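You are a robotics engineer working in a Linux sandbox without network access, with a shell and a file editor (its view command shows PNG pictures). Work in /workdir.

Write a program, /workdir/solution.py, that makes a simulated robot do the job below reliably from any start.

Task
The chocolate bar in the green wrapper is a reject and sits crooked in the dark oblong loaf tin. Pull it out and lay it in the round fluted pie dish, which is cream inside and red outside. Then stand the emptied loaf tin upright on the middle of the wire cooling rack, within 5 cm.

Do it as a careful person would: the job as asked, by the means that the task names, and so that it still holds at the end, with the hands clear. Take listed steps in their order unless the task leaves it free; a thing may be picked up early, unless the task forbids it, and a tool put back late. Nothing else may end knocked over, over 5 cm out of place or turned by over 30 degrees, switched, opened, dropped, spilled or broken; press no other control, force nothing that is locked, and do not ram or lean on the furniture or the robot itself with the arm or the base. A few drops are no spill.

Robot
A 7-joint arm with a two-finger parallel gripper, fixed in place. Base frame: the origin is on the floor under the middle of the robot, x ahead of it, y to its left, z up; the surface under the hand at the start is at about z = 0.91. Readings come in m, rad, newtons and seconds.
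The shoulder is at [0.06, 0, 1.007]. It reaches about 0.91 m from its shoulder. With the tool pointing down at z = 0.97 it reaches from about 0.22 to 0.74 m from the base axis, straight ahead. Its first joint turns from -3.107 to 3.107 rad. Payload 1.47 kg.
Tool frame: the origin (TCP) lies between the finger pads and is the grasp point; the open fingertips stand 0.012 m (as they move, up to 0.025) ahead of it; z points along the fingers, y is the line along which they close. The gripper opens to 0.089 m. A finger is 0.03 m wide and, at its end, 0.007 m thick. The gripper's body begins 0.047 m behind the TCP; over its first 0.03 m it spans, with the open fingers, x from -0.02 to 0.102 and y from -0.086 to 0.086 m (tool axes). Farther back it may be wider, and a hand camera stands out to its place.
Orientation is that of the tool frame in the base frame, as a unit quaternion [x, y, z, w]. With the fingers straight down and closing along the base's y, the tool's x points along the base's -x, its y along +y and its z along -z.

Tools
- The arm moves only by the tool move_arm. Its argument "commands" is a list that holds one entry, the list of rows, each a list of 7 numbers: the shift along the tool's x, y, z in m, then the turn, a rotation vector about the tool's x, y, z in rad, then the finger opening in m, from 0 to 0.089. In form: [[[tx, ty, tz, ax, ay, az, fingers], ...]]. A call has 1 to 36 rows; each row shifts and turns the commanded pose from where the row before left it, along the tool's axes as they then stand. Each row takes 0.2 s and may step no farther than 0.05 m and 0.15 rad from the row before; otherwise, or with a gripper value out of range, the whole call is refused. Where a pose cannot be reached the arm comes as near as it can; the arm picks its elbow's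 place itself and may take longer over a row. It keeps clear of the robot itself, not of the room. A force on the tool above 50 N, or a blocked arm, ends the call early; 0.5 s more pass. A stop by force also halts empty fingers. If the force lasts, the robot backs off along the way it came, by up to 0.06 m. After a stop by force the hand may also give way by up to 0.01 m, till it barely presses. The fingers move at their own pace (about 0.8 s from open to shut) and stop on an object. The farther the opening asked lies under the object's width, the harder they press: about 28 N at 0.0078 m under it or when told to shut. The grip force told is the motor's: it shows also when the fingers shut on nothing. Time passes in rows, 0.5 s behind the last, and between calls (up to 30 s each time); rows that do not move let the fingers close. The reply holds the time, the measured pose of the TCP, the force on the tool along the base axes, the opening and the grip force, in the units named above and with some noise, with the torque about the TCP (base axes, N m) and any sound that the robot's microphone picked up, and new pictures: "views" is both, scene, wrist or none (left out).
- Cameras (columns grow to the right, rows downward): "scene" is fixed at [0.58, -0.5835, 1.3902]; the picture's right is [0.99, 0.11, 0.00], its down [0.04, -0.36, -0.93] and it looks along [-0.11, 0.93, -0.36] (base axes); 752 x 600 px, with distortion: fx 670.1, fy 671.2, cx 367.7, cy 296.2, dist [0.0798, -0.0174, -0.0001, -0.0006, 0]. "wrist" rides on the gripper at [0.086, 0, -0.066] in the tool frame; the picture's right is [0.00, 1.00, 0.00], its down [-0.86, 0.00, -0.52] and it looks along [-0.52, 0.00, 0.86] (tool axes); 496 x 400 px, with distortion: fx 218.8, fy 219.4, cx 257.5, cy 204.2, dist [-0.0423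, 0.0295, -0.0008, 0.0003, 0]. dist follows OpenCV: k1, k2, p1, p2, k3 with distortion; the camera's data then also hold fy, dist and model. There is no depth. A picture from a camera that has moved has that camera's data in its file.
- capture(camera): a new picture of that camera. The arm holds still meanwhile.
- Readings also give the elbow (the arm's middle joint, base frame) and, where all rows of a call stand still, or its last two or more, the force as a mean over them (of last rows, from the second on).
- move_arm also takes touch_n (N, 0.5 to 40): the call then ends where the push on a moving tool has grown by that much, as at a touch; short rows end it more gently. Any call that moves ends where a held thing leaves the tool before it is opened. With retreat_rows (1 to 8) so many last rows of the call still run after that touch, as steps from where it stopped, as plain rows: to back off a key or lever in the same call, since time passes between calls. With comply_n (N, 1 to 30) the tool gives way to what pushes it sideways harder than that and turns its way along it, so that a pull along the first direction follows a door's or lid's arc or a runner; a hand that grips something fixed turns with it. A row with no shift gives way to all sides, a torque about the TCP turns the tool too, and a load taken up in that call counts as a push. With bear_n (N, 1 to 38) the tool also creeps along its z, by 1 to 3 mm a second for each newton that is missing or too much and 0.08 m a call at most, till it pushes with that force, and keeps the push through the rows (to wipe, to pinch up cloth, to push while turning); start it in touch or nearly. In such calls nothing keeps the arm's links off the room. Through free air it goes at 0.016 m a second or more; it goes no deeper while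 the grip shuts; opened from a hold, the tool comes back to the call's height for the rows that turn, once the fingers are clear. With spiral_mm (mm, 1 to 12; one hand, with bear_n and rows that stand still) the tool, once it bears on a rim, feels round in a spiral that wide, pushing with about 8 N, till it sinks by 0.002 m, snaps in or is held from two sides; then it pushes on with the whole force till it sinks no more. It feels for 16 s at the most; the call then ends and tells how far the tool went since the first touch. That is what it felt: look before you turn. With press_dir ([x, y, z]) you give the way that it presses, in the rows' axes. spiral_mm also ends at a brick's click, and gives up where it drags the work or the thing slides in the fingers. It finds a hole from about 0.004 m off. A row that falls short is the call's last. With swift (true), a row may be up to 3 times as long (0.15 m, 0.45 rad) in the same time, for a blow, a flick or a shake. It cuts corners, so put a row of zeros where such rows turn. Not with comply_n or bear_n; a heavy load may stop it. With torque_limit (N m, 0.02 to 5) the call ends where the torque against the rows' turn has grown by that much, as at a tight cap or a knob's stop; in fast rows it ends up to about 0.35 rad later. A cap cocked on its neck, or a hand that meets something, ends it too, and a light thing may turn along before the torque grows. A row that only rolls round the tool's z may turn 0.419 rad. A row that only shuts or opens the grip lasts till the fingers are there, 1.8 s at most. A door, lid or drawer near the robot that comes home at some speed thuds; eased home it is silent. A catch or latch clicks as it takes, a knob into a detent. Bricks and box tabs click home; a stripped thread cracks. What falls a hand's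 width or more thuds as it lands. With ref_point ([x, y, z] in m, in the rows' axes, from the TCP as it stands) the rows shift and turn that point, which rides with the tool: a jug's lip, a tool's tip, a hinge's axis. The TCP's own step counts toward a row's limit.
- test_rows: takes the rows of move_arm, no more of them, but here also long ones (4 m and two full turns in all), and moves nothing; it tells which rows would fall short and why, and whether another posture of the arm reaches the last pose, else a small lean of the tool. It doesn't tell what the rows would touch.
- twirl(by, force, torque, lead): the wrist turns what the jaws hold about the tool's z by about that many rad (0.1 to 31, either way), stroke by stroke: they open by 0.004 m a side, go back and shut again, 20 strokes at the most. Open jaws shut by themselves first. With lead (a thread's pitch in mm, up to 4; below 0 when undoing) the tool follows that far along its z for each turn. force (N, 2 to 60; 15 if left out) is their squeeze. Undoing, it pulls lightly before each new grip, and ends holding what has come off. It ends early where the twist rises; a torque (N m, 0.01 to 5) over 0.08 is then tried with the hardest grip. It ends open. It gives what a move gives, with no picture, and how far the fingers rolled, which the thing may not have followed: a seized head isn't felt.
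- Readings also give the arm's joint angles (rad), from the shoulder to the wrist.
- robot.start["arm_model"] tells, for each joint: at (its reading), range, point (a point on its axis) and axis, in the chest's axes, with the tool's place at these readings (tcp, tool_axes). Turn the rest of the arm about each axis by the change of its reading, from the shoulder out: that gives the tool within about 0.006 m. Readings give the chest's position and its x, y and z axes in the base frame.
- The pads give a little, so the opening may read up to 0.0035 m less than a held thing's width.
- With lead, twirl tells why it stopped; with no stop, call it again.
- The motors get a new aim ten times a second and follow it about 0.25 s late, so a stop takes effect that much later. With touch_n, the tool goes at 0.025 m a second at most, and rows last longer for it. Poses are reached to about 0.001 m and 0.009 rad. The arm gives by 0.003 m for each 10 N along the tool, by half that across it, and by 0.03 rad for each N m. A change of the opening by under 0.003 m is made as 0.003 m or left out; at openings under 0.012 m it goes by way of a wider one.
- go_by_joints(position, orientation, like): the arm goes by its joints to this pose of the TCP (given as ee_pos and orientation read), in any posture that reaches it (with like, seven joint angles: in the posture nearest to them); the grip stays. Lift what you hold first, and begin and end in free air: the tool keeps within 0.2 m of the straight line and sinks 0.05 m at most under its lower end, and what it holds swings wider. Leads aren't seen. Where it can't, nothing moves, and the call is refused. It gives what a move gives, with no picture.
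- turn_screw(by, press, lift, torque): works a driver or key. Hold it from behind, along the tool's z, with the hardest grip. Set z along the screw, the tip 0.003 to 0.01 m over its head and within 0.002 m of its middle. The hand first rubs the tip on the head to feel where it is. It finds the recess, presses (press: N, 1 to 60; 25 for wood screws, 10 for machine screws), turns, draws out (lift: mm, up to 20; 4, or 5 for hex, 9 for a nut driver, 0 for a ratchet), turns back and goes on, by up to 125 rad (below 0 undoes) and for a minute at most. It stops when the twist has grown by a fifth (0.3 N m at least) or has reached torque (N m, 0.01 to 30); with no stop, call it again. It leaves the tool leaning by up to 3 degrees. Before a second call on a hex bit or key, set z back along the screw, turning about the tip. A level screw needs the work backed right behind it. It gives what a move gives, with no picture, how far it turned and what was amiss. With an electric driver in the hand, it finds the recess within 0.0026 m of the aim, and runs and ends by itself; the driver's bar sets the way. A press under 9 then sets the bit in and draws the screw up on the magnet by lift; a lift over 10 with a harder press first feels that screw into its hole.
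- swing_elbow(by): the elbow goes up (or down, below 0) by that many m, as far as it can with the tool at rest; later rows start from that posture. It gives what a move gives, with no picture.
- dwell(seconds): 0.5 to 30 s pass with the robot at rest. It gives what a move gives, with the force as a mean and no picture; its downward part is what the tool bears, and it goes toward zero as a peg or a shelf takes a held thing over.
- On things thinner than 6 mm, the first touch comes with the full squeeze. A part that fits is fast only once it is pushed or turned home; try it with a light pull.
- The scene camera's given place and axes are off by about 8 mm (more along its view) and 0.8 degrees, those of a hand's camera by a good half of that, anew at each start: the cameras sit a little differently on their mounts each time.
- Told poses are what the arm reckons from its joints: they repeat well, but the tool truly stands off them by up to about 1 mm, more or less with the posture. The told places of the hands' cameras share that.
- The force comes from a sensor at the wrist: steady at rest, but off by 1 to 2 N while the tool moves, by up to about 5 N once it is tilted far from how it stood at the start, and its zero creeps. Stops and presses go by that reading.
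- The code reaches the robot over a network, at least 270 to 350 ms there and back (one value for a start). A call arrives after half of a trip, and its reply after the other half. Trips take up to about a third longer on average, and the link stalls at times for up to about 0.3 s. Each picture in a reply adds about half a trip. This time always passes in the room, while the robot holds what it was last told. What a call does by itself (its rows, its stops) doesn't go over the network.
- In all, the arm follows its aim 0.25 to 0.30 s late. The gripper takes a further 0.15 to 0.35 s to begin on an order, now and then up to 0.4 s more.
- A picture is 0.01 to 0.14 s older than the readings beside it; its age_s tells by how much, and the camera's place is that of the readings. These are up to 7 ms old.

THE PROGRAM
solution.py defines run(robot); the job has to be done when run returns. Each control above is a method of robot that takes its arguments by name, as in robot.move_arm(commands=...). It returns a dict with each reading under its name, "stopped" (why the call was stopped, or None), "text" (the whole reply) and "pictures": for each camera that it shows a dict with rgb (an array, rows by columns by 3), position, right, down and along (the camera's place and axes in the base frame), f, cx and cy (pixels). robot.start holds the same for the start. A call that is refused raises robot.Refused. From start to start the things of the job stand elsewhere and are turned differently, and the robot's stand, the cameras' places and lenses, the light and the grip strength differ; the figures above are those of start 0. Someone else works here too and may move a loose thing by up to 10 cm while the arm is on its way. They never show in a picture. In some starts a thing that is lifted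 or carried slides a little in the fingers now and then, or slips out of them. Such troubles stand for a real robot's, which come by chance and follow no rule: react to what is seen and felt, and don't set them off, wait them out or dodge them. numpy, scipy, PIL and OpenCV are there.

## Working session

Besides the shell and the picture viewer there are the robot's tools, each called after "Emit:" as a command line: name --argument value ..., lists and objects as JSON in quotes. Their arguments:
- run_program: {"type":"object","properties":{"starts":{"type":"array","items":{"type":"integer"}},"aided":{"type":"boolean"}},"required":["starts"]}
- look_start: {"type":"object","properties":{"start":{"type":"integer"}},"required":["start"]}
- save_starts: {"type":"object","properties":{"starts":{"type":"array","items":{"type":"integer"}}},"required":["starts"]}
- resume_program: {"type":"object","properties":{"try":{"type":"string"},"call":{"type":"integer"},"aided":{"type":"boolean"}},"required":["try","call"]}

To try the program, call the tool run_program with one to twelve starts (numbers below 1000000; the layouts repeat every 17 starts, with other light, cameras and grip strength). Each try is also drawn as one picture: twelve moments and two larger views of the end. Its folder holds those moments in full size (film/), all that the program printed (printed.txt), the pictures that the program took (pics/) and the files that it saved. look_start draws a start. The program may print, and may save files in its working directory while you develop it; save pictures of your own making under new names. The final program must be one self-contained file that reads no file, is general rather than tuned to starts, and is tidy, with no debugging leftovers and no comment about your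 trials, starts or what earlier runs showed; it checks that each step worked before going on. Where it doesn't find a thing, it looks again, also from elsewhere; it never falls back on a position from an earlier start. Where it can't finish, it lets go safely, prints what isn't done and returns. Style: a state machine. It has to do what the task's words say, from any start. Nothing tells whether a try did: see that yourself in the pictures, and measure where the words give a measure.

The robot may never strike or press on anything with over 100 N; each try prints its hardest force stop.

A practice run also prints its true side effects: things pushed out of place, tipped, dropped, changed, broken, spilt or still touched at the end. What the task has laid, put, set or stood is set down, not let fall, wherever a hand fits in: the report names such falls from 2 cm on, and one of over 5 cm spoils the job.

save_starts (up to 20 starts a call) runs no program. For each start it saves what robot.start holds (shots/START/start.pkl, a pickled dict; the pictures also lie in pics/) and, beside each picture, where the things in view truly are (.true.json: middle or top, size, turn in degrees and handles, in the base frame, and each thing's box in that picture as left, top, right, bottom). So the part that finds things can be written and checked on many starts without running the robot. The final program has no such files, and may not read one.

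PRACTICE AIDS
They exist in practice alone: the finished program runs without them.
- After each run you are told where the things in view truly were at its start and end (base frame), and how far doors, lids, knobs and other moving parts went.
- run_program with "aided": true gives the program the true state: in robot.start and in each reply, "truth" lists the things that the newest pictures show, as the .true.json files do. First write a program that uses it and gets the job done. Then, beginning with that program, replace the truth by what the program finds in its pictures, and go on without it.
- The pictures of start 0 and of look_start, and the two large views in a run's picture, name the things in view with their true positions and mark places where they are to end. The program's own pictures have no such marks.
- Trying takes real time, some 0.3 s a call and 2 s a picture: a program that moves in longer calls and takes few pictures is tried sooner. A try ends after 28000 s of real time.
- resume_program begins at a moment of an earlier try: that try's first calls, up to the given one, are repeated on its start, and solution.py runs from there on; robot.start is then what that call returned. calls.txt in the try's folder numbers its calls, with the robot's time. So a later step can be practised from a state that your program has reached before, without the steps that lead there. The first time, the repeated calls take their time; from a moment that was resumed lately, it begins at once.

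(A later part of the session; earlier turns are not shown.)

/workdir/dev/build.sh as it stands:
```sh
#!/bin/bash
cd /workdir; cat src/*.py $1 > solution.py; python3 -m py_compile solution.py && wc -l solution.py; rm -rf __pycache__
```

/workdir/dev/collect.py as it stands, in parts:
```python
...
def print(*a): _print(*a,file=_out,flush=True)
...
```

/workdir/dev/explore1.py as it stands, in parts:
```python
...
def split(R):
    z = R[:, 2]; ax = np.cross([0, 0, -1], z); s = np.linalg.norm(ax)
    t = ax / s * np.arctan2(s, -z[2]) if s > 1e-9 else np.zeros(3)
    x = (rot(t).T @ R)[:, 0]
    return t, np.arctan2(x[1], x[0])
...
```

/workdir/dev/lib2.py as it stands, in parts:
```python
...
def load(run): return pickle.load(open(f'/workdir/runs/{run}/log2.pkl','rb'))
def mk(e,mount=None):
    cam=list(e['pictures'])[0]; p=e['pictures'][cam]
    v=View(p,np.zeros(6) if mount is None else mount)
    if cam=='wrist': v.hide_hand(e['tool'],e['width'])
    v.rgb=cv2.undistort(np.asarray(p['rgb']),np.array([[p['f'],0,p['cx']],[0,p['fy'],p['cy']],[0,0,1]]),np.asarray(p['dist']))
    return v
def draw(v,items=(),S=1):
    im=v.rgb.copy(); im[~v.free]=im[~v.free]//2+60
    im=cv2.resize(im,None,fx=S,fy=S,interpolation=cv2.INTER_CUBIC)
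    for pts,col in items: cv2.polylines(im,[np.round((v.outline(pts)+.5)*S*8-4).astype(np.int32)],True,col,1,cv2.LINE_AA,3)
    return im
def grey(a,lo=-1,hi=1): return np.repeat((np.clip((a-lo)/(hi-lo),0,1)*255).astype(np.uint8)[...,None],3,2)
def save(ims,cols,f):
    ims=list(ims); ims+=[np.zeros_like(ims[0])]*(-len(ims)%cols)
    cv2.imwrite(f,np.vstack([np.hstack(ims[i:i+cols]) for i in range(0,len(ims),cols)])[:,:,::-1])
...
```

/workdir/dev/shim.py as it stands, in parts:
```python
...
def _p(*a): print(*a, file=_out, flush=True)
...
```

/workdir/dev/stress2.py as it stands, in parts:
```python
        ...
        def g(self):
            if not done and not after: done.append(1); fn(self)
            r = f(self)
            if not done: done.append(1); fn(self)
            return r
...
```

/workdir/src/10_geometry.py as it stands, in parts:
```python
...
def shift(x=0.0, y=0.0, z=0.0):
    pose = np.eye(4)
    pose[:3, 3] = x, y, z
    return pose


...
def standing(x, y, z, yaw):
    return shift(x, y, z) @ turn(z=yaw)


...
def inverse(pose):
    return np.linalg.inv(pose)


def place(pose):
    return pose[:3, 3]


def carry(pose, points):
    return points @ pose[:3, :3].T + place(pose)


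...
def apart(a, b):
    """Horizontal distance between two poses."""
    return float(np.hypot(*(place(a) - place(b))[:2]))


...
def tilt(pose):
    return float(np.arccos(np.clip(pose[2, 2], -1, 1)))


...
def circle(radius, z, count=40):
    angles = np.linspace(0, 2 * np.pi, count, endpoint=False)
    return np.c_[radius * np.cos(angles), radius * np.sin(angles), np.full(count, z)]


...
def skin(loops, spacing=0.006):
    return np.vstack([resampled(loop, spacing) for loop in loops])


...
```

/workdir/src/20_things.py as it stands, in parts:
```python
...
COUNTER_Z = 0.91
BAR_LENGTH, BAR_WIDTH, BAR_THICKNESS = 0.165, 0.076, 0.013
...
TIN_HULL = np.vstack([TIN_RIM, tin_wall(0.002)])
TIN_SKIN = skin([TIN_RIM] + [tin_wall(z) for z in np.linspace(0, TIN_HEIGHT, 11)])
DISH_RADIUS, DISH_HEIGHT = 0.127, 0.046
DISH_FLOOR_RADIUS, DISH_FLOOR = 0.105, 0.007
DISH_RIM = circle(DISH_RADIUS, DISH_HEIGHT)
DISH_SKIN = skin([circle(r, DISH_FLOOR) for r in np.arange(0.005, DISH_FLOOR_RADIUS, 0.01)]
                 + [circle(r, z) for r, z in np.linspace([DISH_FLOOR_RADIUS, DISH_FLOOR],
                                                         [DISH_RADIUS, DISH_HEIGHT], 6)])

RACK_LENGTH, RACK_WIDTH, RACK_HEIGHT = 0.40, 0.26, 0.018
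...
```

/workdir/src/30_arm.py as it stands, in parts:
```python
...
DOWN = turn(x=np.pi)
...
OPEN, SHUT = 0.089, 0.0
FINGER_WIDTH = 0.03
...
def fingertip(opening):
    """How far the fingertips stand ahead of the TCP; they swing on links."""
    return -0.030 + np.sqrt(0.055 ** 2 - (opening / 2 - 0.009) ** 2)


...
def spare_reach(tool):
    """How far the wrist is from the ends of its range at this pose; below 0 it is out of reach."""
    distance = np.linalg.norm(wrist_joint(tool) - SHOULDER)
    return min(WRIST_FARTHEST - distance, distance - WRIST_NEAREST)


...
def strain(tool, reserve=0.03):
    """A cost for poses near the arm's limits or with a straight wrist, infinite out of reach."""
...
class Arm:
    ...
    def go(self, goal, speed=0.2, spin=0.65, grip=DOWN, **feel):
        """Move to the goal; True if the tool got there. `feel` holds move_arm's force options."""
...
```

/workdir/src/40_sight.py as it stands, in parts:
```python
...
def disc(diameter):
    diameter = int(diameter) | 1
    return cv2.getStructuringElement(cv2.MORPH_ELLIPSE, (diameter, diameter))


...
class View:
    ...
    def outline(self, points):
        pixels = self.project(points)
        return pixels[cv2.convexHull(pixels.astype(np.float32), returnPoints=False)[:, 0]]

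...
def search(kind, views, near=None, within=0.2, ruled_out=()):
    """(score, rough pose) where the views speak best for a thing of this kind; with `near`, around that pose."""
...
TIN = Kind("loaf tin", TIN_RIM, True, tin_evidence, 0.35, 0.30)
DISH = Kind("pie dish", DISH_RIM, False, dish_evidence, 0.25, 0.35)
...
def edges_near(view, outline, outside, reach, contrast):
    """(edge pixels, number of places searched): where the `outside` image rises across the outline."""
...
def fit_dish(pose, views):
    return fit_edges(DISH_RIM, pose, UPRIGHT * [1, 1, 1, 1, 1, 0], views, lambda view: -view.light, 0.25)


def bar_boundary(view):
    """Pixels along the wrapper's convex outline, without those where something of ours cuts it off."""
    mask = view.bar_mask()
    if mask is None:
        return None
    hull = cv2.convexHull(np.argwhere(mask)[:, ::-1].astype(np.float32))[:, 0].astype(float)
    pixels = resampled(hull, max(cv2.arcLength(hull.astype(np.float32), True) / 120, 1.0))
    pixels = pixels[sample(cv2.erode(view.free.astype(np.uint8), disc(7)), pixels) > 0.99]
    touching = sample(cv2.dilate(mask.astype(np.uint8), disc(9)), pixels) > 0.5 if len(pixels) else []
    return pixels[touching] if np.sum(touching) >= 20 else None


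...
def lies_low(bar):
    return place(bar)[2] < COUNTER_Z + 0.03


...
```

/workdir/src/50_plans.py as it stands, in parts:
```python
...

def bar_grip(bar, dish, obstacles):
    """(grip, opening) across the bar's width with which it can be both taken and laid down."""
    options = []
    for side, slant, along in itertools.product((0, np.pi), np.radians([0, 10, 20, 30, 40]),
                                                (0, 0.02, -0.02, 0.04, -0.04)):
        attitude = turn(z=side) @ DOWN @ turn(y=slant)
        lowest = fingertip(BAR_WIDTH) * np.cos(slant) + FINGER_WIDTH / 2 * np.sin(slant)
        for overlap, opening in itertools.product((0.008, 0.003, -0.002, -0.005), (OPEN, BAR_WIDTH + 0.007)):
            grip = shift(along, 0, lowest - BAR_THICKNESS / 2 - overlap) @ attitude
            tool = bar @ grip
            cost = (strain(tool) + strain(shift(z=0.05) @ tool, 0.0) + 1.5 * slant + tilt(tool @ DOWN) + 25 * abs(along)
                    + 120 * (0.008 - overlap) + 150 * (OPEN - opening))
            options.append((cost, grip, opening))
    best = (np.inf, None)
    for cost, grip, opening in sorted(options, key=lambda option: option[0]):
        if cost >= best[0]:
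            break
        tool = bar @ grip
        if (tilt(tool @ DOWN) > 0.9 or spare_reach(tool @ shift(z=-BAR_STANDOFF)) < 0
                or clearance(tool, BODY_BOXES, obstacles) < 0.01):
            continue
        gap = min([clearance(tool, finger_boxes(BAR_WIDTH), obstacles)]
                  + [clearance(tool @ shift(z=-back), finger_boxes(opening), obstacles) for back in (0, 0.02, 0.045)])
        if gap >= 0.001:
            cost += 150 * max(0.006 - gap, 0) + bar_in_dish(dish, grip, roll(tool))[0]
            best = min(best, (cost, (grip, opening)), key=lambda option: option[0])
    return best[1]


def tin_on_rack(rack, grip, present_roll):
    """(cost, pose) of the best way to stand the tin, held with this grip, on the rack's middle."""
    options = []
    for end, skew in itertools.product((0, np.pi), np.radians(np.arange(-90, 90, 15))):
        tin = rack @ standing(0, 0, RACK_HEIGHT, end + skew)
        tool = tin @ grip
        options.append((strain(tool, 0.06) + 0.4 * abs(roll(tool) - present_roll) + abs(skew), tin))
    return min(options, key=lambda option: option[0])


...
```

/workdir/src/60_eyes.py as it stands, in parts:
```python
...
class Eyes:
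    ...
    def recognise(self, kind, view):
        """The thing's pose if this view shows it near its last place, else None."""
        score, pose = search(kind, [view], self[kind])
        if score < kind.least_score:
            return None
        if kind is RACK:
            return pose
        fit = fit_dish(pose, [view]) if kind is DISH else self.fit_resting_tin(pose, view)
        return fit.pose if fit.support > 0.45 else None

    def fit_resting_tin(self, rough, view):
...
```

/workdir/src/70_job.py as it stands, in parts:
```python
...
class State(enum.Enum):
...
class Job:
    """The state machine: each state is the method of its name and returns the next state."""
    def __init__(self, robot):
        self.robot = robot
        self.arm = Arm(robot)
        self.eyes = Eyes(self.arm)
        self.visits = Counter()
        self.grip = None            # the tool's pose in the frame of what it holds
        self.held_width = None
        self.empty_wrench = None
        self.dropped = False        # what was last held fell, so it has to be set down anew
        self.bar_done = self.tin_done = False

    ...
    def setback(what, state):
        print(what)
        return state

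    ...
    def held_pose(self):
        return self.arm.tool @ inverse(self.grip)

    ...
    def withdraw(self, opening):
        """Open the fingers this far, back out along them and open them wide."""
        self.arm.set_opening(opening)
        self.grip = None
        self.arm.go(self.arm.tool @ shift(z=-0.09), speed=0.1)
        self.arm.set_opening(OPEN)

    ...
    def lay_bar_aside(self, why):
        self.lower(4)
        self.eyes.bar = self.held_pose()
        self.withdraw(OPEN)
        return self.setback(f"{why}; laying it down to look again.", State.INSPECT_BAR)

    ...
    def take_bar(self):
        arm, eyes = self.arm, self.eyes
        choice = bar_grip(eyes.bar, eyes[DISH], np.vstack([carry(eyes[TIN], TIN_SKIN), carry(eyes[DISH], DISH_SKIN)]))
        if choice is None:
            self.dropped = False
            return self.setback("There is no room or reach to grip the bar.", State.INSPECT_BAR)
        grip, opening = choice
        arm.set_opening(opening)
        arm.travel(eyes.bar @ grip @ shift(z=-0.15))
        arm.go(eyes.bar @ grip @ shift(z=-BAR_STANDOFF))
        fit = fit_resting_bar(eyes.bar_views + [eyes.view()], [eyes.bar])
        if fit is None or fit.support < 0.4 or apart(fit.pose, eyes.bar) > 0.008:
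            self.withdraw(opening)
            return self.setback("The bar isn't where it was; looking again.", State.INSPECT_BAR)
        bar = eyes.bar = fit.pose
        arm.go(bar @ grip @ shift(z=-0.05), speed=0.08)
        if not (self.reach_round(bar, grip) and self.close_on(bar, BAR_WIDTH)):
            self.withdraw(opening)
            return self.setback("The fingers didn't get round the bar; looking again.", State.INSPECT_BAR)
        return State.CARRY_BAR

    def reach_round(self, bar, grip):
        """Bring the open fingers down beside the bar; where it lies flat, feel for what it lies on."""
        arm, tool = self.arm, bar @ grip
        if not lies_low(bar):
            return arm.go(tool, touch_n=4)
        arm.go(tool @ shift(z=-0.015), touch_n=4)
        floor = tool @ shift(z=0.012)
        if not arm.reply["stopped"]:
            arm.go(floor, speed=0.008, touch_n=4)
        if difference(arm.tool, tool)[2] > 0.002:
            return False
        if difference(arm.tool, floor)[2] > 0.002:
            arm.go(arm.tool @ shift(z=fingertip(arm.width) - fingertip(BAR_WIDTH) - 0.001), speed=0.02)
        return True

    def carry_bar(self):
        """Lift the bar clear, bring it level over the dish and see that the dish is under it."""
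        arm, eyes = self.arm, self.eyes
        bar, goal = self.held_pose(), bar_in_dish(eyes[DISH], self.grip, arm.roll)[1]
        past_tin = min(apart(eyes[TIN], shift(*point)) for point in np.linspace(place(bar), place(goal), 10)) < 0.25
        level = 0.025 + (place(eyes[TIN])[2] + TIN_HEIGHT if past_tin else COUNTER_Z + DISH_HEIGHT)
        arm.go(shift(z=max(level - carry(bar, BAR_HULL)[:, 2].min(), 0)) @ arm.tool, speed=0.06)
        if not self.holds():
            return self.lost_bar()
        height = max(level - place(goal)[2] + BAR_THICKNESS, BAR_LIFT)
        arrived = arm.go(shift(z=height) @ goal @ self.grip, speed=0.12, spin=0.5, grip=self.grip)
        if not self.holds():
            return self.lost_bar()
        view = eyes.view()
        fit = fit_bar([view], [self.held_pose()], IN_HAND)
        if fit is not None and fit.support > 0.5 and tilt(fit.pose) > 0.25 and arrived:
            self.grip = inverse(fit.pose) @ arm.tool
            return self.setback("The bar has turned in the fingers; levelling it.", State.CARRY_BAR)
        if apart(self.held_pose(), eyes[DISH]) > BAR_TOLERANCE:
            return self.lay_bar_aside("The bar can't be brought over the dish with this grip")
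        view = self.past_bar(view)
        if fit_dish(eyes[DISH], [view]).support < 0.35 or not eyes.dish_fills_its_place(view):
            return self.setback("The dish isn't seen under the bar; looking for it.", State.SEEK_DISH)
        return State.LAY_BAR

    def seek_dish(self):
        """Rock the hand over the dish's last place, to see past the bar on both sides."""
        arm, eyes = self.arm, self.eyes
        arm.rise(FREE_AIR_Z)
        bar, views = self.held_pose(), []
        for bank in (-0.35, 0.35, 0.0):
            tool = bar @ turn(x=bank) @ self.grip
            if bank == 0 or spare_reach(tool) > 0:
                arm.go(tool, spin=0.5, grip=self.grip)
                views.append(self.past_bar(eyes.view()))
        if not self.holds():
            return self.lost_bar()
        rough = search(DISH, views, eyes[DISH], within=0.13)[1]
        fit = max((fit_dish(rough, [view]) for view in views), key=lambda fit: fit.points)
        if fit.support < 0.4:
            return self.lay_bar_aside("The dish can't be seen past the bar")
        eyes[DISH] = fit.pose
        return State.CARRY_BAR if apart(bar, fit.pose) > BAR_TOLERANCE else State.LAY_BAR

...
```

View /tmp/v1.png

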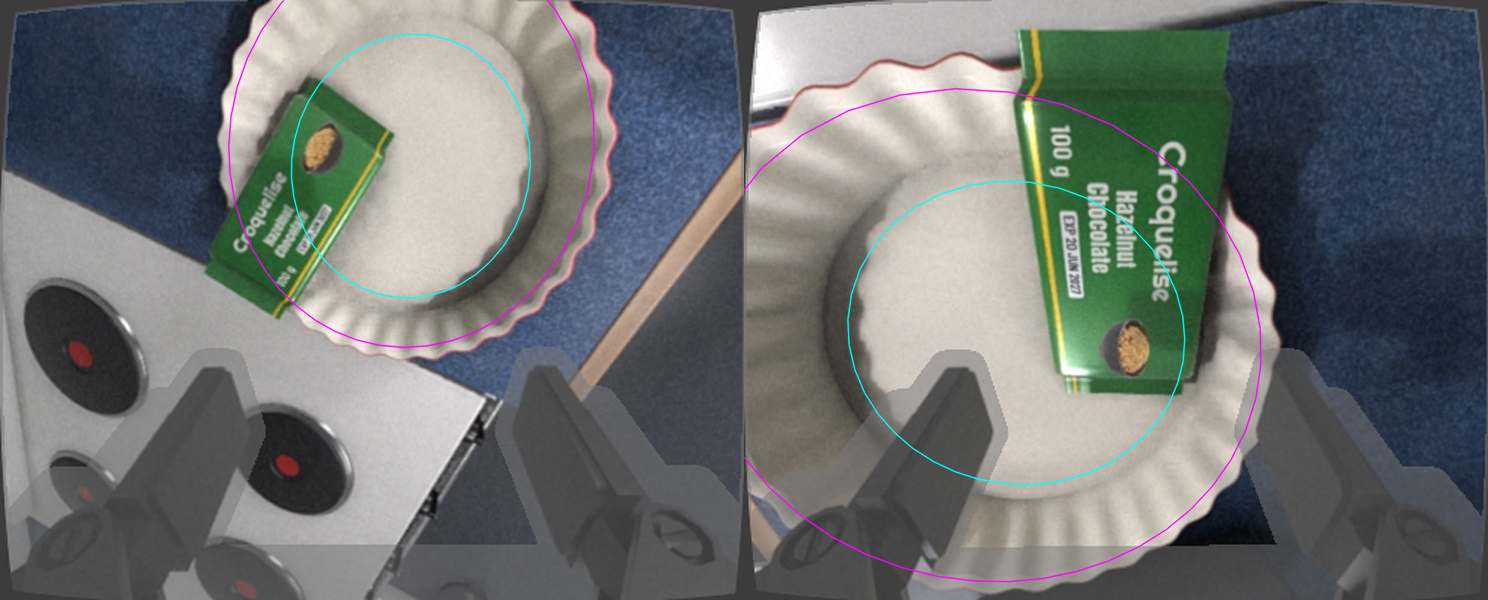

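```bash
cd /workdir && python3 - <<'E'
def sub(f,a,b,n=1):
    s=open(f).read(); assert s.count(a)>=1,(f,a); open(f,'w').write(s.replace(a,b,n))
sub('src/20_things.py','''DISH_FLOOR_RADIUS, DISH_FLOOR = 0.105, 0.007
DISH_RIM = circle(DISH_RADIUS, DISH_HEIGHT)
DISH_SKIN = skin([circle(r, DISH_FLOOR) for r in np.arange(0.005, DISH_FLOOR_RADIUS, 0.01)]
                 + [circle(r, z) for r, z in np.linspace([DISH_FLOOR_RADIUS, DISH_FLOOR],
                                                         [DISH_RADIUS, DISH_HEIGHT], 6)])
''','''DISH_FLOOR_RADIUS, DISH_FLOOR, DISH_WALL = 0.098, 0.007, 0.008
DISH_RIM = circle(DISH_RADIUS, DISH_HEIGHT)
DISH_SKIN = skin([circle(r, DISH_FLOOR) for r in np.arange(0.005, DISH_FLOOR_RADIUS, 0.01)]
                 + [circle(r, z) for r, z in np.linspace([DISH_FLOOR_RADIUS, DISH_FLOOR],
                                                         [DISH_RADIUS - DISH_WALL, DISH_HEIGHT], 6)]
                 + [DISH_RIM])
''')
sub('src/50_plans.py','''def bar_grip(bar, dish, obstacles):
    """(grip, opening) across the bar's width with which it can be both taken and laid down."""
''','''def bar_grip(bar, dish, obstacles, missed):
    """(grip, opening) across the bar's width with which it can be both taken and laid down.

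    `missed` lists the tool's poses at grips that failed; other places along the bar are preferred.
    """
''')
sub('src/50_plans.py','''            cost = (strain(tool) + strain(shift(z=0.05) @ tool, 0.0) + 1.5 * slant + tilt(tool @ DOWN) + 25 * abs(along)
                    + 120 * (0.008 - overlap) + 150 * (OPEN - opening))
''','''            cost = (strain(tool) + strain(shift(z=0.05) @ tool, 0.0) + 1.5 * slant + tilt(tool @ DOWN)
                    + 25 * abs(along) + 120 * (0.008 - overlap) + 150 * (OPEN - opening)
                    + sum(apart(tool, other) < 0.01 for other in missed))
''')
sub('src/70_job.py','''        choice = bar_grip(eyes.bar, eyes[DISH], np.vstack([carry(eyes[TIN], TIN_SKIN), carry(eyes[DISH], DISH_SKIN)]))
''','''        obstacles = np.vstack([carry(eyes[TIN], TIN_SKIN), carry(eyes[DISH], DISH_SKIN)])
        choice = bar_grip(eyes.bar, eyes[DISH], obstacles, self.missed_grips)
''')
sub('src/70_job.py','''            self.withdraw(opening)
            return self.setback("The fingers didn't get round the bar''','''            self.missed_grips.append(bar @ grip)
            self.withdraw(opening)
            return self.setback("The fingers didn't get round the bar''')
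sub('src/70_job.py','''        self.empty_wrench = None
''','''        self.empty_wrench = None
        self.missed_grips = []
''')
old=open('src/70_job.py').read()
a=old.index('    def reach_round'); b=old.index('    def carry_bar')
new='''    def reach_round(self, bar, grip):
        """Bring the open fingers down beside the bar; where it lies flat, feel for what it lies on."""
        arm, tool = self.arm, bar @ grip
        arm.go(tool @ shift(z=-0.015 if lies_low(bar) else 0.0), touch_n=4)
        if lies_low(bar) and not arm.reply["stopped"]:
            arm.go(tool @ shift(z=0.012), speed=0.008, touch_n=4)
        if arm.reply["stopped"]:
            arm.go(arm.tool @ shift(z=fingertip(arm.width) - fingertip(BAR_WIDTH) - 0.001), speed=0.02)
        return straddles(arm.tool, bar)

'''
print(old[a:b])
E
python3 - <<'E'
exec(open('/workdir/dev/lib2.py').read())
print(fingertip(OPEN),fingertip(BAR_WIDTH),fingertip(0.083))
E
grep -A3 "fit_bar" runs/008_start154/out.txt | grep -B1 -A3 " 4 t" | cut -c1-200 | head; awk '/^==/{s=$2} s=="TAKE_BAR"' runs/008_start154/out.txt | cut -c1-200;  awk '/^==/{s=$2} s=="TAKE_BAR" && /bar_grip| 4 t|open 0.0 /' runs/011_start17[2-7]/out.txt runs/016_start1{71,84,92,79}/out.txt | cut -c1-150
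```

```text
    def reach_round(self, bar, grip):
        """Bring the open fingers down beside the bar; where it lies flat, feel for what it lies on."""
        arm, tool = self.arm, bar @ grip
        if not lies_low(bar):
            return arm.go(tool, touch_n=4)
        arm.go(tool @ shift(z=-0.015), touch_n=4)
        floor = tool @ shift(z=0.012)
        if not arm.reply["stopped"]:
            arm.go(floor, speed=0.008, touch_n=4)
        if difference(arm.tool, tool)[2] > 0.002:
            return False
        if difference(arm.tool, floor)[2] > 0.002:
            arm.go(arm.tool @ shift(z=fingertip(arm.width) - fingertip(BAR_WIDTH) - 0.001), speed=0.02)
        return True


0.01200892762258994 0.016733285782191694 0.014370598373247119
  go True [-0.  1.  0.  2. -1.  3.]  t53.9 j[ 0.77  0.67  0.02  1.17 -0.04  0.96  0.06] F[0.4, 0.1, 0.3] w0.0888 
  go True [ 0. -1.  0.  2. -1.  3.] 4 t56.3 j[ 0.77  0.74  0.02  1.15 -0.04  0.9   0.06] F[0.0, -0.1, 0.4] w0.0888 
  go True [-1. -0.  4.  0. -0.  0.] 4 t60.8 j[ 0.77  0.8   0.02  1.11 -0.04  0.89  0.06] F[-0.7, -0.8, 4.1] w0.0891 
--
    fit_bar 0.84 (0.6783 0.2155 1.0375 h19.3 t4.0) 
    fit_dish 0.89 (0.6774 0.2161 0.9100 h0.0 t0.0) 
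== TAKE_BAR
    bar_grip (array([ 0.    ,  0.    , -0.0194,  0.    ,  0.3491, -0.    ]), 0.089)
  open 0.089 0.0888 None
  go True [-0. -0. -0.  3.  3.  1.]  t48.7 j[ 0.78  0.54  0.02  1.11 -0.03  1.15  0.05] F[0.2, 0.1, 0.3] w0.0888 
  travel True [0.5545 0.4915 1.0768] [0.79 0.53 0.   1.12 0.   1.14 0.04] t48.7 j[ 0.78  0.54  0.02  1.11 -0.03  1.15  0.05] F[0.2, 0.1, 0.3] w0.0888 
  go True [-0. -0.  0. -1.  1. -8.]  t51.0 j[ 0.77  0.64  0.02  1.16 -0.03  1.    0.06] F[0.1, -0.1, 0.2] w0.0888 
  pic 12 wrist
    fit_bar 0.96 (0.5914 0.5257 0.9160 h42.6 t1.1) 
    fit_bar 0.94 (0.5911 0.5254 0.9160 h42.6 t0.0) 
  go True [-0.  1.  0.  2. -1.  3.]  t53.9 j[ 0.77  0.67  0.02  1.17 -0.04  0.96  0.06] F[0.4, 0.1, 0.3] w0.0888 
  go True [ 0. -1.  0.  2. -1.  3.] 4 t56.3 j[ 0.77  0.74  0.02  1.15 -0.04  0.9   0.06] F[0.0, -0.1, 0.4] w0.0888 
  go True [-1. -0.  4.  0. -0.  0.] 4 t60.8 j[ 0.77  0.8   0.02  1.11 -0.04  0.89  0.06] F[-0.7, -0.8, 4.1] w0.0891 
  open 0.0 0.0756 None
    bar_grip (array([ 0.    ,  0.    , -0.008 ,  0.    ,  0.6981, -0.    ]), 0.089)
  go True [-0.  0.  0. -5. -3. -4.] 4 t53.7 j[ 1.1   0.56 -0.01  1.28 -0.01  1.24  0.26] F[-0.1, 0.2, 0.1] w0.0888 
  open 0.0 0.0756 None
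    bar_grip (array([ 0.    ,  0.    , -0.0022,  0.    ,  0.    ,  0.    ]), 0.089)
  go True [-0. -1. -0.  2. -3.  2.] 4 t97.2 j[ 1.35  0.21 -0.08  1.82 -0.18  0.89  0.55] F[-0.1, 0.3, 0.3] w0.0888 
  open 0.0 0.0756 None
    bar_grip (array([ 0.    ,  0.    , -0.0022,  0.    ,  0.    ,  0.    ]), 0.089)
  go True [-1.  0. -0.  1. -2.  1.] 4 t49.9 j[ 1.34  0.2  -0.14  1.87 -0.55  1.4   2.15] F[0.6, 0.4, 0.4] w0.0888 
  open 0.0 0.0756 None
    bar_grip (array([ 0.    ,  0.    , -0.0152,  0.    ,  0.    ,  0.    ]), 0.089)
  go True [-0. -0. -0.  3. -3.  2.] 4 t97.0 j[ 1.38  0.34  0.03  1.66 -0.01  1.16  1.92] F[0.2, 0.0, 0.1] w0.0888 
  go False [-1. -0.  5. -0.  6.  2.] 4 t101.2 j[ 1.37  0.35  0.03  1.7  -0.    1.09  1.92] F[0.1, -0.1, 1.2] w0.0888 stopped in row 17: the force on t
  open 0.0 0.0756 None
    bar_grip (array([ 0.    ,  0.    , -0.0022, -0.    ,  0.    , -3.1416]), 0.089)
  go True [-0.  0. -0. -1. -5.  4.] 4 t52.3 j[ 0.94  0.02 -0.12  2.1  -0.65  1.23  2.06] F[-0.3, 1.1, -0.7] w0.0887 
  open 0.0 0.0757 None
    bar_grip (array([ 0.    ,  0.    , -0.0152,  0.    ,  0.    ,  0.    ]), 0.089)
  go True [-0. -1. -0.  4. -1. -0.] 4 t101.3 j[ 1.28  0.51  0.02  1.4  -0.01  1.24  1.86] F[0.0, -0.3, 0.6] w0.0887 
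  go False [ 0. -0.  4. -0. -0.  2.] 4 t105.8 j[ 1.28  0.52  0.02  1.44 -0.01  1.18  1.87] F[-0.4, -0.1, 0.7] w0.0887 stopped in row 18: the force on 
  open 0.0 0.0757 None
    bar_grip (array([ 0.    ,  0.    , -0.0022, -0.    ,  0.    , -3.1416]), 0.089)
  go True [ 0.  0. -1. -3.  3. -0.] 4 t51.7 j[-0.29  0.39 -0.37  1.65 -0.47  1.23  1.9 ] F[0.2, 0.8, 0.6] w0.0888 
  open 0.0 0.0752 None
    bar_grip (array([ 0.    ,  0.    , -0.0046,  0.    ,  0.1745,  0.    ]), 0.089)
  go True [ 0. -0.  0. -1.  7. -7.] 4 t99.8 j[-0.32  0.41 -0.08  1.55 -0.11  1.28 -1.27] F[0.0, 0.2, 0.0] w0.0888 
  open 0.0 0.0752 None
    bar_grip (array([ 0.    ,  0.    , -0.0064,  0.    ,  0.3491, -0.    ]), 0.089)
  go True [ 1.  1. -0.  0. -5. -4.] 4 t53.0 j[ 1.15  0.07 -0.09  1.96 -0.26  1.21 -1.19] F[0.6, 0.5, 0.3] w0.0888 
  open 0.0 0.0756 None
    bar_grip (array([ 0.    ,  0.    , -0.0194,  0.    ,  0.3491, -0.    ]), 0.089)
  go True [ 0.  0.  1. -0. -5. -0.] 4 t102.7 j[ 1.14  0.55  0.1   1.44  0.09  0.82 -0.4 ] F[-0.7, -0.4, -0.1] w0.0888 
  go False [-1.  0.  5. -1.  8. -3.] 4 t107.3 j[ 1.15  0.61  0.1   1.4   0.08  0.82 -0.39] F[-0.8, -0.6, 0.5] w0.0888 stopped in row 19: the force on 
  open 0.0 0.0756 None
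    bar_grip (array([ 0.    ,  0.    , -0.0022, -0.    ,  0.    , -3.1416]), 0.089)
  go True [-0. -1.  1.  2. -8. -3.] 4 t48.5 j[ 1.42  0.24 -0.14  1.79 -0.5   1.44  2.21] F[0.0, -0.3, 0.1] w0.0888 
  open 0.0 0.0756 None
    bar_grip (array([ 0.    ,  0.    , -0.0022, -0.    ,  0.    , -3.1416]), 0.089)
  go True [ 1. -0. -0. -2. -2. -3.] 4 t86.0 j[ 1.39  0.27 -0.12  1.75 -0.47  1.47  2.22] F[-0.2, -0.2, -0.2] w0.0888 
  open 0.0 0.0756 None
    bar_grip (array([ 0.    ,  0.    , -0.0064,  0.    ,  0.3491, -0.    ]), 0.089)
  go True [-0.  0.  0.  3. -2. -4.] 4 t133.4 j[ 1.28  0.43  0.05  1.5  -0.02  1.25 -0.97] F[-0.3, -0.2, -0.2] w0.0888 
  open 0.0 0.0756 None
    bar_grip (array([ 0.    ,  0.    , -0.0194,  0.    ,  0.3491, -0.    ]), 0.089)
  go True [-1.  0.  1.  4. -3.  2.] 4 t57.1 j[ 0.77  0.74  0.03  1.14 -0.04  0.91  0.06] F[0.4, -0.6, -0.2] w0.0888 
  go False [-1.  0.  4. -0. -3. -1.] 4 t61.7 j[ 0.77  0.79  0.03  1.12 -0.05  0.88  0.06] F[0.4, -0.1, 0.1] w0.0888 stopped in row 18: the force on th
  open 0.0 0.076 None
    bar_grip (array([ 0.    ,  0.    , -0.0096,  0.    ,  0.1745,  0.    ]), 0.089)
  go True [-0.  1.  0. -3. -4.  3.] 4 t176.1 j[ 0.35  0.54 -0.08  1.52 -0.09  0.63  0.04] F[0.1, -1.2, 0.3] w0.0888 
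  open 0.0 0.0756 None
    bar_grip (array([ 0.    ,  0.    , -0.0064,  0.    ,  0.3491, -0.    ]), 0.089)
  go True [-0. -0.  0.  3.  0. -4.] 4 t52.2 j[ 1.2   0.1  -0.05  1.91 -0.25  1.22 -1.1 ] F[-0.4, -0.1, 0.4] w0.0887 
  open 0.0 0.0756 None
    bar_grip (array([ 0.    ,  0.    , -0.0046,  0.    ,  0.1745,  0.    ]), 0.089)
  go True [ 1.  0. -0. -0.  2.  1.] 4 t128.6 j[ 1.25  0.55  0.14  1.46  0.06  0.76 -0.33] F[0.1, 0.1, -0.4] w0.0887 
  go False [-0. -0.  6.  9. -4. -3.] 4 t132.9 j[ 1.26  0.6   0.14  1.45  0.05  0.72 -0.31] F[0.0, 0.0, 0.0] w0.0887 stopped in row 17: the force on th
  open 0.0 0.0752 None
    bar_grip (array([ 0.    ,  0.    , -0.0022, -0.    ,  0.    , -3.1416]), 0.089)
  go True [ 1. -1. -0. -2.  1.  2.] 4 t57.0 j[-0.27  0.39 -0.38  1.66 -0.46  1.22  1.9 ] F[0.7, -0.6, 0.8] w0.0887 
  open 0.0 0.0756 None
    bar_grip (array([ 0.    ,  0.    , -0.0022,  0.    ,  0.    ,  0.    ]), 0.089)
  go True [ 0.  1. -0.  5.  3. -1.] 4 t140.4 j[-0.18  0.47 -0.2   1.5  -0.24  1.28 -1.13] F[0.1, -0.4, 0.4] w0.0887 
  open 0.0 0.0753 None
    bar_grip (array([ 0.    ,  0.    , -0.0064,  0.    ,  0.3491, -0.    ]), 0.089)
  go True [-0. -0. -0.  0.  0.  1.] 4 t57.0 j[ 1.09  0.07 -0.02  1.96 -0.28  1.21 -1.18] F[0.1, -0.1, 0.1] w0.0887 
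  open 0.0 0.0756 None
    bar_grip (array([ 0.    ,  0.    , -0.0046,  0.    ,  0.1745,  0.    ]), 0.089)
  go True [ 0. -0.  0.  8.  0.  1.] 4 t131.3 j[ 1.23  0.58  0.09  1.43 -0.02  0.68 -0.  ] F[0.2, 0.0, 0.2] w0.0887 
  go False [-1. -0.  4.  3. -2.  6.] 4 t135.9 j[ 1.22  0.64  0.1   1.39 -0.02  0.66 -0.01] F[-0.1, 0.2, 1.0] w0.0887 stopped in row 18: the force on t
  open 0.0 0.0756 None
```

```bash
cd /workdir && python3 - <<'E'
def sub(f,a,b,n=1):
    s=open(f).read(); assert s.count(a)>=1,(f,a); open(f,'w').write(s.replace(a,b,n))
sub('src/70_job.py','''            return arm.go(tool, touch_n=4)
''','''            return arm.go(tool, touch_n=4) or straddles(arm.tool, bar)
''')
sub('src/50_plans.py','''def tin_on_rack(''','''def straddles(tool, bar):
    """Whether the fingertips, once shut on the bar, would reach past the middle of its thickness."""
    tips = np.array([[side * FINGER_WIDTH / 2, 0.0, fingertip(BAR_WIDTH)] for side in (-1, 1)])
    return carry(inverse(bar) @ tool, tips)[:, 2].min() < -0.003


def tin_on_rack(''')
sub('src/70_job.py','''        rough = search(DISH, views, eyes[DISH], within=0.13)[1]
        fit = max((fit_dish(rough, [view]) for view in views), key=lambda fit: fit.points)
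        if fit.support < 0.4:
''','''        fit = fit_glimpsed_dish(eyes[DISH], views)
        if fit.support < 0.55:
''')
sub('src/40_sight.py','''def bar_boundary(view):''','''def fit_glimpsed_dish(last, views):
    """The best fit near the dish's last pose, where each view shows no more than a piece of its rim."""
    rough = search(DISH, views, last, within=0.13)[1]
    offsets = itertools.product(np.linspace(-0.04, 0.04, 5), repeat=2)
    fits = [fit_dish(rough @ shift(*offset), [view]) for offset in offsets for view in views]
    return max(fits, key=lambda fit: fit.points * fit.support)


def bar_boundary(view):''')
E
for r in 017_start171 017_start182; do echo $r; awk '/^==/{s=$2; if(s=="CARRY_BAR"||s=="LAY_BAR")print} (s=="CARRY_BAR"||s=="LAY_BAR") && /go|STRESS/{print} s=="INSPECT_BAR" && /fit_bar/{print}' runs/$r/out.txt | cut -c1-150 | head -12; done; for r in 017_start171 017_start186 017_start187; do echo $r; awk '/^==/{s=$2; if(s~/TIN/ && s!="INSPECT_TIN")print} (s=="CARRY_TIN"||s=="LIFT_TIN"||s=="SET_TIN") && /stopped|lift|share 0.[1-9]|share 0.0[5-9]|dF [1-9]/{print} s=="INSPECT_TIN" && /fit_tin/{print}' runs/$r/out.txt | cut -c1-150 | tr '\n' ';' | sed 's/j\[[^]]*\]//g; s/  */ /g; s/== TAKE/\n== TAKE/g'; echo; done
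```

```text
017_start171
    fit_bar 0.94 (0.5920 0.5274 0.9142 h42.6 t3.3) 
    fit_bar 0.94 (0.5924 0.5277 0.9132 h42.7 t0.0) 
    fit_bar 0.94 (0.5928 0.5268 0.9158 h42.1 t5.8) 
    fit_bar 0.89 (0.5921 0.5261 0.9134 h42.7 t0.0) 
== CARRY_BAR
  go False [  8.   0. -19.  -0.  -4.  -0.]  t107.5 j[ 0.76  0.77  0.04  1.   -0.05  1.02  0.06] F[0.7, -0.9, 0.0] w0.0183 stopped in row 7: the held t
  go True [-0.  0.  0.  0.  0. -0.]  t112.9 j[ 0.76  0.63  0.05  0.98 -0.05  1.18  0.06] F[0.3, -0.7, -0.6] w0.0888 
    fit_bar 0.94 (0.5935 0.5260 0.9150 h41.9 t2.5) 
    fit_bar 0.92 (0.5931 0.5255 0.9138 h42.1 t0.0) 
== CARRY_BAR
  go True [ 0. -0. -1.  0.  0. -0.]  t162.3 j[ 0.77  0.78  0.03  0.92 -0.05  1.09  0.07] F[0.7, -1.1, -1.4] w0.0756 
  go True [ 1. -0.  0.  1. -1. -2.]  t167.0 j[ 0.42  0.35 -0.1   1.44  0.04  1.   -0.02] F[0.6, -1.4, -1.0] w0.0756 
017_start182
    fit_bar 0.85 (0.3163 0.4105 0.9647 h144.7 t36.5) 
    fit_bar 0.81 (0.3162 0.4106 0.9649 h144.6 t36.7) 
== CARRY_BAR
  go False [ 16.  -0. -21.  -2.  -3.  -5.]  t94.2 j[ 0.22  0.08  0.52  1.87  0.6   1.37 -1.94] F[-0.2, 0.0, 0.9] w0.0243 stopped in row 9: the held th
  go True [-0. -0.  1. -0. -0.  0.]  t99.6 j[ 0.16  0.12  0.48  1.62  0.55  1.61 -1.91] F[0.2, 0.1, 0.8] w0.0887 
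    fit_bar 0.72 (0.3177 0.4127 0.9628 h-35.6 t36.2) 
== CARRY_BAR
  go True [ 0.  1. -0. -1.  5.  0.]  t135.6 j[ 0.18  0.08  0.56  1.8   0.58  1.44 -1.9 ] F[0.1, 0.0, -0.4] w0.0752 
  go True [-1.  0. -0.  5.  1.  3.]  t139.5 j[ 0.88  0.52  0.71  1.22 -0.34  1.5  -1.65] F[-0.2, 0.0, -1.2] w0.0752 
== LAY_BAR
  go True [ 0. -0.  0.  1.  1.  3.]  t142.7 j[ 0.84  0.53  0.71  1.4  -0.34  1.34 -1.63] F[-0.4, 0.0, -1.2] w0.0752 
  go False [-0. -0. 32. -2. -2. -2.] 4 t147.9 j[ 0.83  0.56  0.69  1.5  -0.37  1.21 -1.61] F[0.0, 0.2, 0.3] w0.0752 stopped in row 20: the force on th
017_start171
 fit_tin 1.00 (0.3696 0.0560 0.9100 h83.6 t0.0) ;
== TAKE_TIN;== LIFT_TIN; lift [ 0.1 0. -4.3] 0.0009612201056858861;== CARRY_TIN;== SET_TIN; go False [-1. 10. 26. 0. 0. 0.] 7 t304.8 F[0.3, -1.2, -2.1] w0.0099 stopped in row 21: the force on ; fit_tin 0.67 (0.5760 -0.3890 0.9280 h92.0 t0.0) ;
== TAKE_TIN;== LIFT_TIN; lift [ 0. 0.1 -4.1] 0.0038443669432224963;== CARRY_TIN;== SET_TIN; go False [ 0. -11. 26. 0. 6. -0.] 7 t356.3 F[0.1, -0.8, -1.7] w0.0099 stopped in row 21: the for; fit_tin 0.66 (0.5716 -0.3503 0.9280 h91.3 t0.0) ;
== TAKE_TIN;== LIFT_TIN; lift [-0.7 -0.2 -4.1] -0.008236003454190165;== CARRY_TIN; share 0.134;== SET_TIN; go False [ 0. 21. 43. -38. -2. 3.] 7 t401.8 F[1.0, -1.5, -1.2] w0.0104 stopped in row 14: the for; fit_tin 0.58 (0.5785 -0.3498 0.9280 h91.0 t0.0) ;
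== TAKE_TIN;== LIFT_TIN; lift [ 0.1 0.4 -4.2] 0.009068178786188612;== CARRY_TIN;== SET_TIN; go False [ 0. 11. 26. 1. -1. 0.] 7 t451.8 F[0.7, -1.7, -2.6] w0.0099 stopped in row 21: the force on ; fit_tin 0.54 (0.5758 -0.3157 0.9280 h91.4 t0.0) ;
017_start186
 fit_tin 1.00 (0.3629 0.3604 0.9100 h41.2 t0.0) ;
== TAKE_TIN;== LIFT_TIN; go False [ 0. 0. 1. -6. -0. 0.] t183.4 F[0.3, 0.2, 0.3] w0.0 stopped in row 13: the held thing left; fit_tin 1.00 (0.3600 0.3634 0.9100 h42.5 t0.0) ;
== TAKE_TIN;== LIFT_TIN; lift [-0.4 0.1 -4.1] -0.002469670361669573;== CARRY_TIN;== SET_TIN; go False [ 0. 18. 42. -30. 4. -9.] 7 t271.3 F[0.8, -0.4, -0.9] w0.0104 stopped in row 15: the for; fit_tin 0.70 (0.7401 0.1720 0.9280 h142.3 t0.0) ;
== TAKE_TIN;== LIFT_TIN; lift [ 0.1 0.1 -3.9] 0.0013664373571003624;== CARRY_TIN; dF 4.37; share 0.221; go False [-0. 0. -2. 4. 5. -0.] t322.3 F[0.6, 0.2, 0.3] w0.0 stopped in row 10: the held thing left;== SET_TIN; fit_tin 0.82 (0.6890 0.1748 0.9280 h142.3 t0.0) ; fit_tin 0.87 (0.6890 0.1750 0.9280 h142.6 t0.0) ;
== TAKE_TIN;== LIFT_TIN; lift [ 0. -0.1 -4.1] -0.0021873314181680504;== CARRY_TIN; share 0.136;== SET_TIN; go False [ 0. -22. 45. 52. 1. 3.] 7 t372.4 F[0.2, -0.1, -0.7] w0.0104 stopped in row 13: the for; fit_tin 0.69 (0.6947 0.1802 0.9280 h142.9 t0.0) ;
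== TAKE_TIN;== LIFT_TIN; lift [ 0.2 0.1 -3.8] -0.007719685744143425;== CARRY_TIN;== SET_TIN; go False [ 0. -11. 25. 3. 1. 2.] 7 t427.1 F[0.5, 0.5, -2.0] w0.0099 stopped in row 20: the forc; fit_tin 0.50 (0.7030 0.2442 0.9280 h141.4 t0.0) ;
017_start187
 fit_tin 1.00 (0.3072 0.3558 0.9100 h39.0 t0.0) ;
== TAKE_TIN;== LIFT_TIN; lift [-0.2 -0.1 -3.7] -0.008679231562769655;== CARRY_TIN; dF 1.04; share 0.151;== SET_TIN; go False [ 1. 21. 45. -34. -1. 7.] 7 t234.9 F[1.3, 0.5, -1.1] w0.0104 stopped in row 8: the force; fit_tin 0.75 (0.6795 0.2493 0.9280 h138.9 t0.0) ;
== TAKE_TIN;== LIFT_TIN; lift [-0.1 0. -3.6] -0.002277958935527977;== CARRY_TIN;== SET_TIN; go False [ -1. -10. 26. 0. 2. 1.] 7 t287.2 F[0.4, 0.7, -2.7] w0.01 stopped in row 21: the force ; fit_tin 0.64 (0.6361 0.2377 0.9280 h137.6 t0.0) ;
```

```bash
cd /workdir && cat > dev/t6.py <<'E'
exec(open('/workdir/dev/lib2.py').read())
import re
C=[]
for f in sorted(glob.glob('/workdir/runs/0[01][1789]_*/out.txt')):
    run=f.split('/')[-2]; out=open(f).read().split('\n'); st=''
    for i,l in enumerate(out):
        if l.startswith('=='): st=l[3:]
        if l.startswith('  pic'): ip=int(l.split()[1])
        m=re.match(r'\s+fit_tin (\S+) \((\S+) (\S+) (\S+) h(\S+) t',l)
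        if m and st=='INSPECT_TIN' and m[4]=='0.9280': C.append((float(m[1]),run,ip,standing(*map(float,m.groups()[1:4]),np.radians(float(m[5])))))
C.sort(key=lambda c:c[0]); pickle.dump(C,open('/tmp/C.pkl','wb'))
print([c[0] for c in C])
ims=[]
for s,run,ip,p in C[:3]:
    L=load(run); v=mk(L['log'][ip],L['mount'])
    col=cv2.morphologyEx(np.clip(np.abs(v.blueness),0,0.45),cv2.MORPH_CLOSE,disc(5))
    im=draw(v,[(carry(p,TIN_HULL),(255,255,0))]); g=grey(col,0,.45)
    px,_=edges_near(v,v.outline(carry(p,TIN_HULL)),col,3,0.07)
    for x,y in px: g[int(y),int(x)]=(255,0,0)
    ims+=[cv2.resize(a[30:290,90:420],None,fx=2,fy=2) for a in (im,g)]
save(ims,2,'/tmp/v1.png')
E
python3 dev/t6.py
```

```text
[0.43, 0.5, 0.51, 0.54, 0.58, 0.58, 0.59, 0.6, 0.64, 0.66, 0.67, 0.69, 0.69, 0.69, 0.7, 0.73, 0.75, 0.76, 0.79, 0.82, 0.82, 0.84, 0.85, 0.86, 0.87, 0.88, 0.88, 0.88, 0.88, 0.89, 0.9, 0.9, 0.9, 0.91, 0.92, 0.92, 0.93, 0.94, 0.94, 0.95, 0.96, 0.98, 1.0]
```

View /tmp/v1.png

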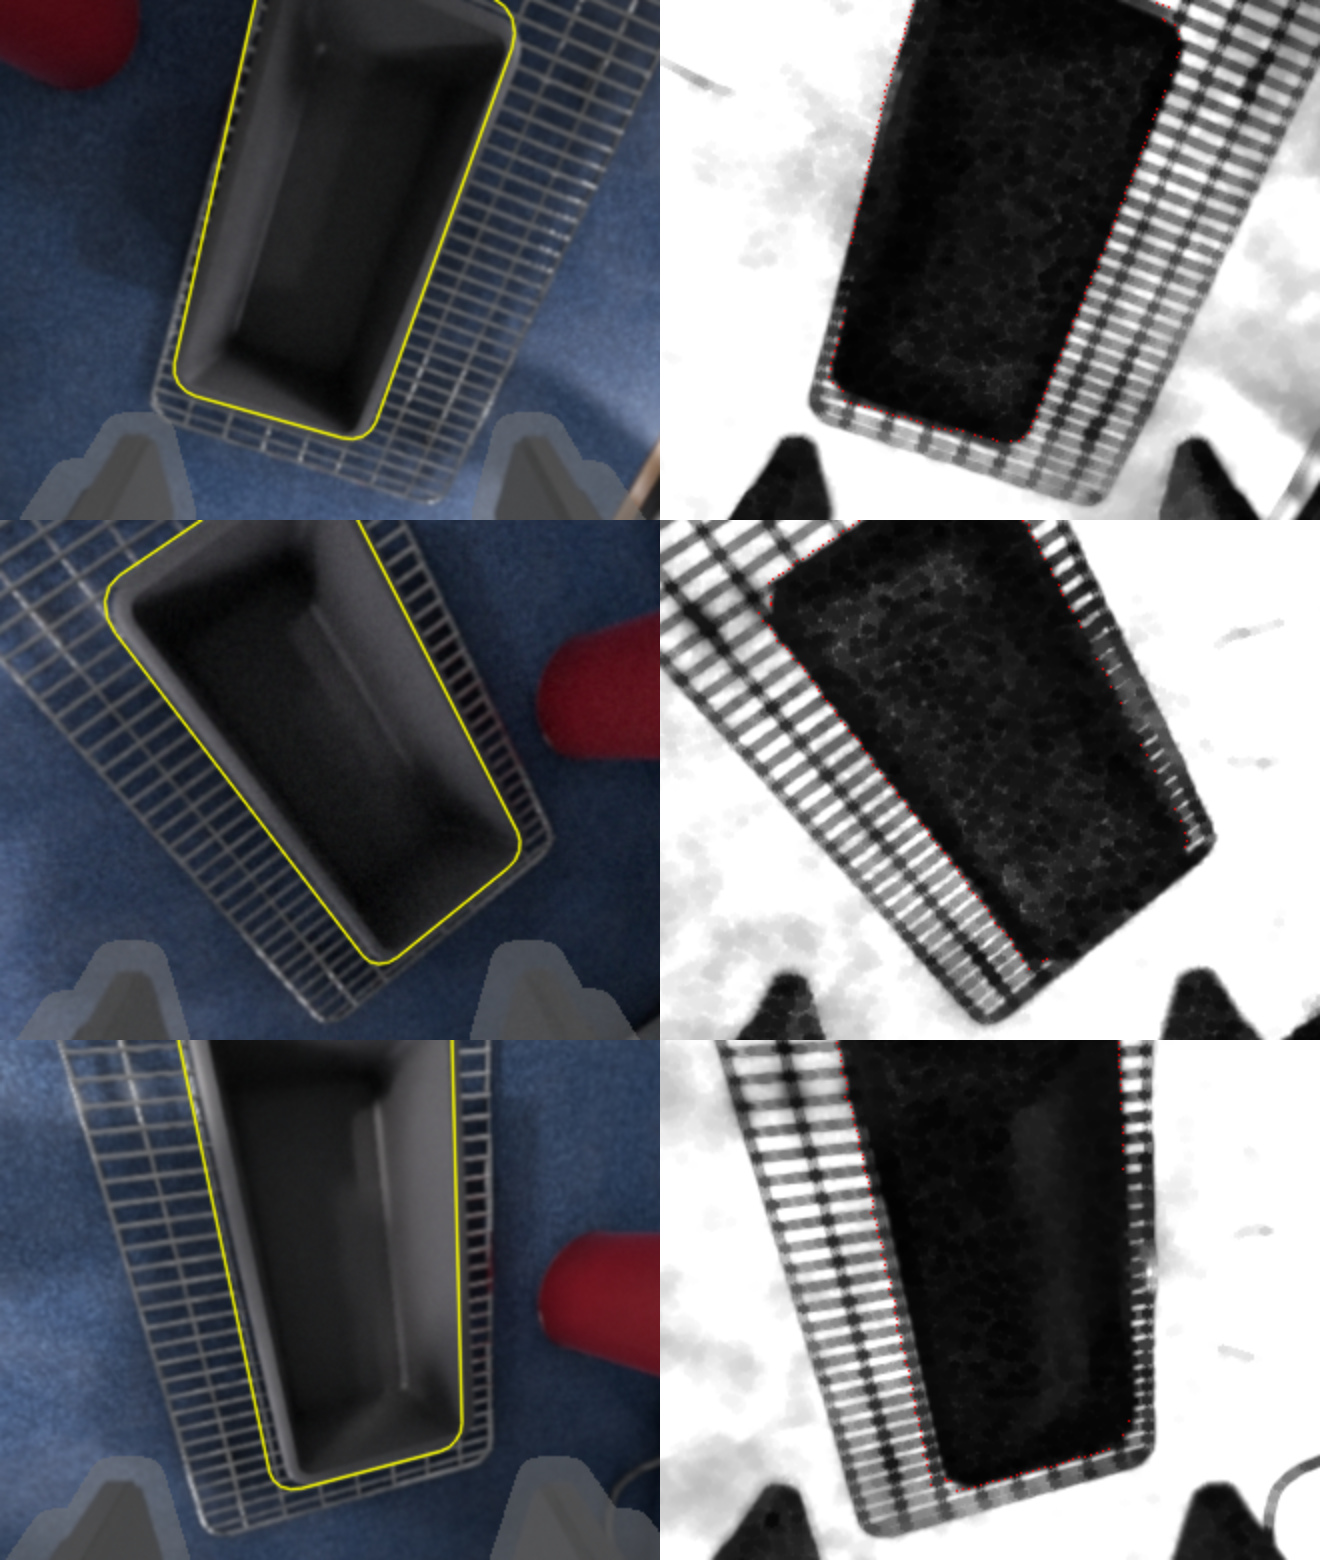

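```bash
cd /workdir && python3 - <<'E'
def sub(f,a,b,n=1):
    s=open(f).read(); assert s.count(a)>=1,(f,a); open(f,'w').write(s.replace(a,b,n))
sub('src/60_eyes.py','''        return fit.pose if fit.support > 0.45 else None
''','''        among_wires = place(fit.pose)[2] > COUNTER_Z + RACK_HEIGHT / 4
        return fit.pose if fit.support > (0.3 if among_wires else 0.45) else None
''')
E
cat > dev/stress4.py <<'E'


_run0 = run
def run(robot):
    seed = int(np.asarray(robot.start['pictures']['scene']['rgb']).astype(np.int64).sum()) % 100000
    rng = np.random.default_rng(seed)
    lay0 = Job.lay_bar; n = [0]
    def lay(self):
        if n[0] >= 2:
            lay0(self); return State.DONE
        n[0] += 1
        for _ in range(50):
            a, r = rng.uniform(0, 6.28), rng.uniform(0.05, 0.12); o = shift(r * np.cos(a), r * np.sin(a))
            if spare_reach(o @ self.arm.tool) > 0.005 and apart(o @ self.held_pose(), self.eyes[TIN]) > 0.2: break
        _p('STRESS aside', place(o)); self.arm.go(o @ self.arm.tool, grip=self.grip)
        st = self.lay_bar_aside('STRESS %.3f' % r); self.dropped = True
        return st
    Job.lay_bar = lay
    _run0(robot)
E
dev/build.sh "dev/shim.py dev/stress4.py"
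```

```text
1380 solution.py
```

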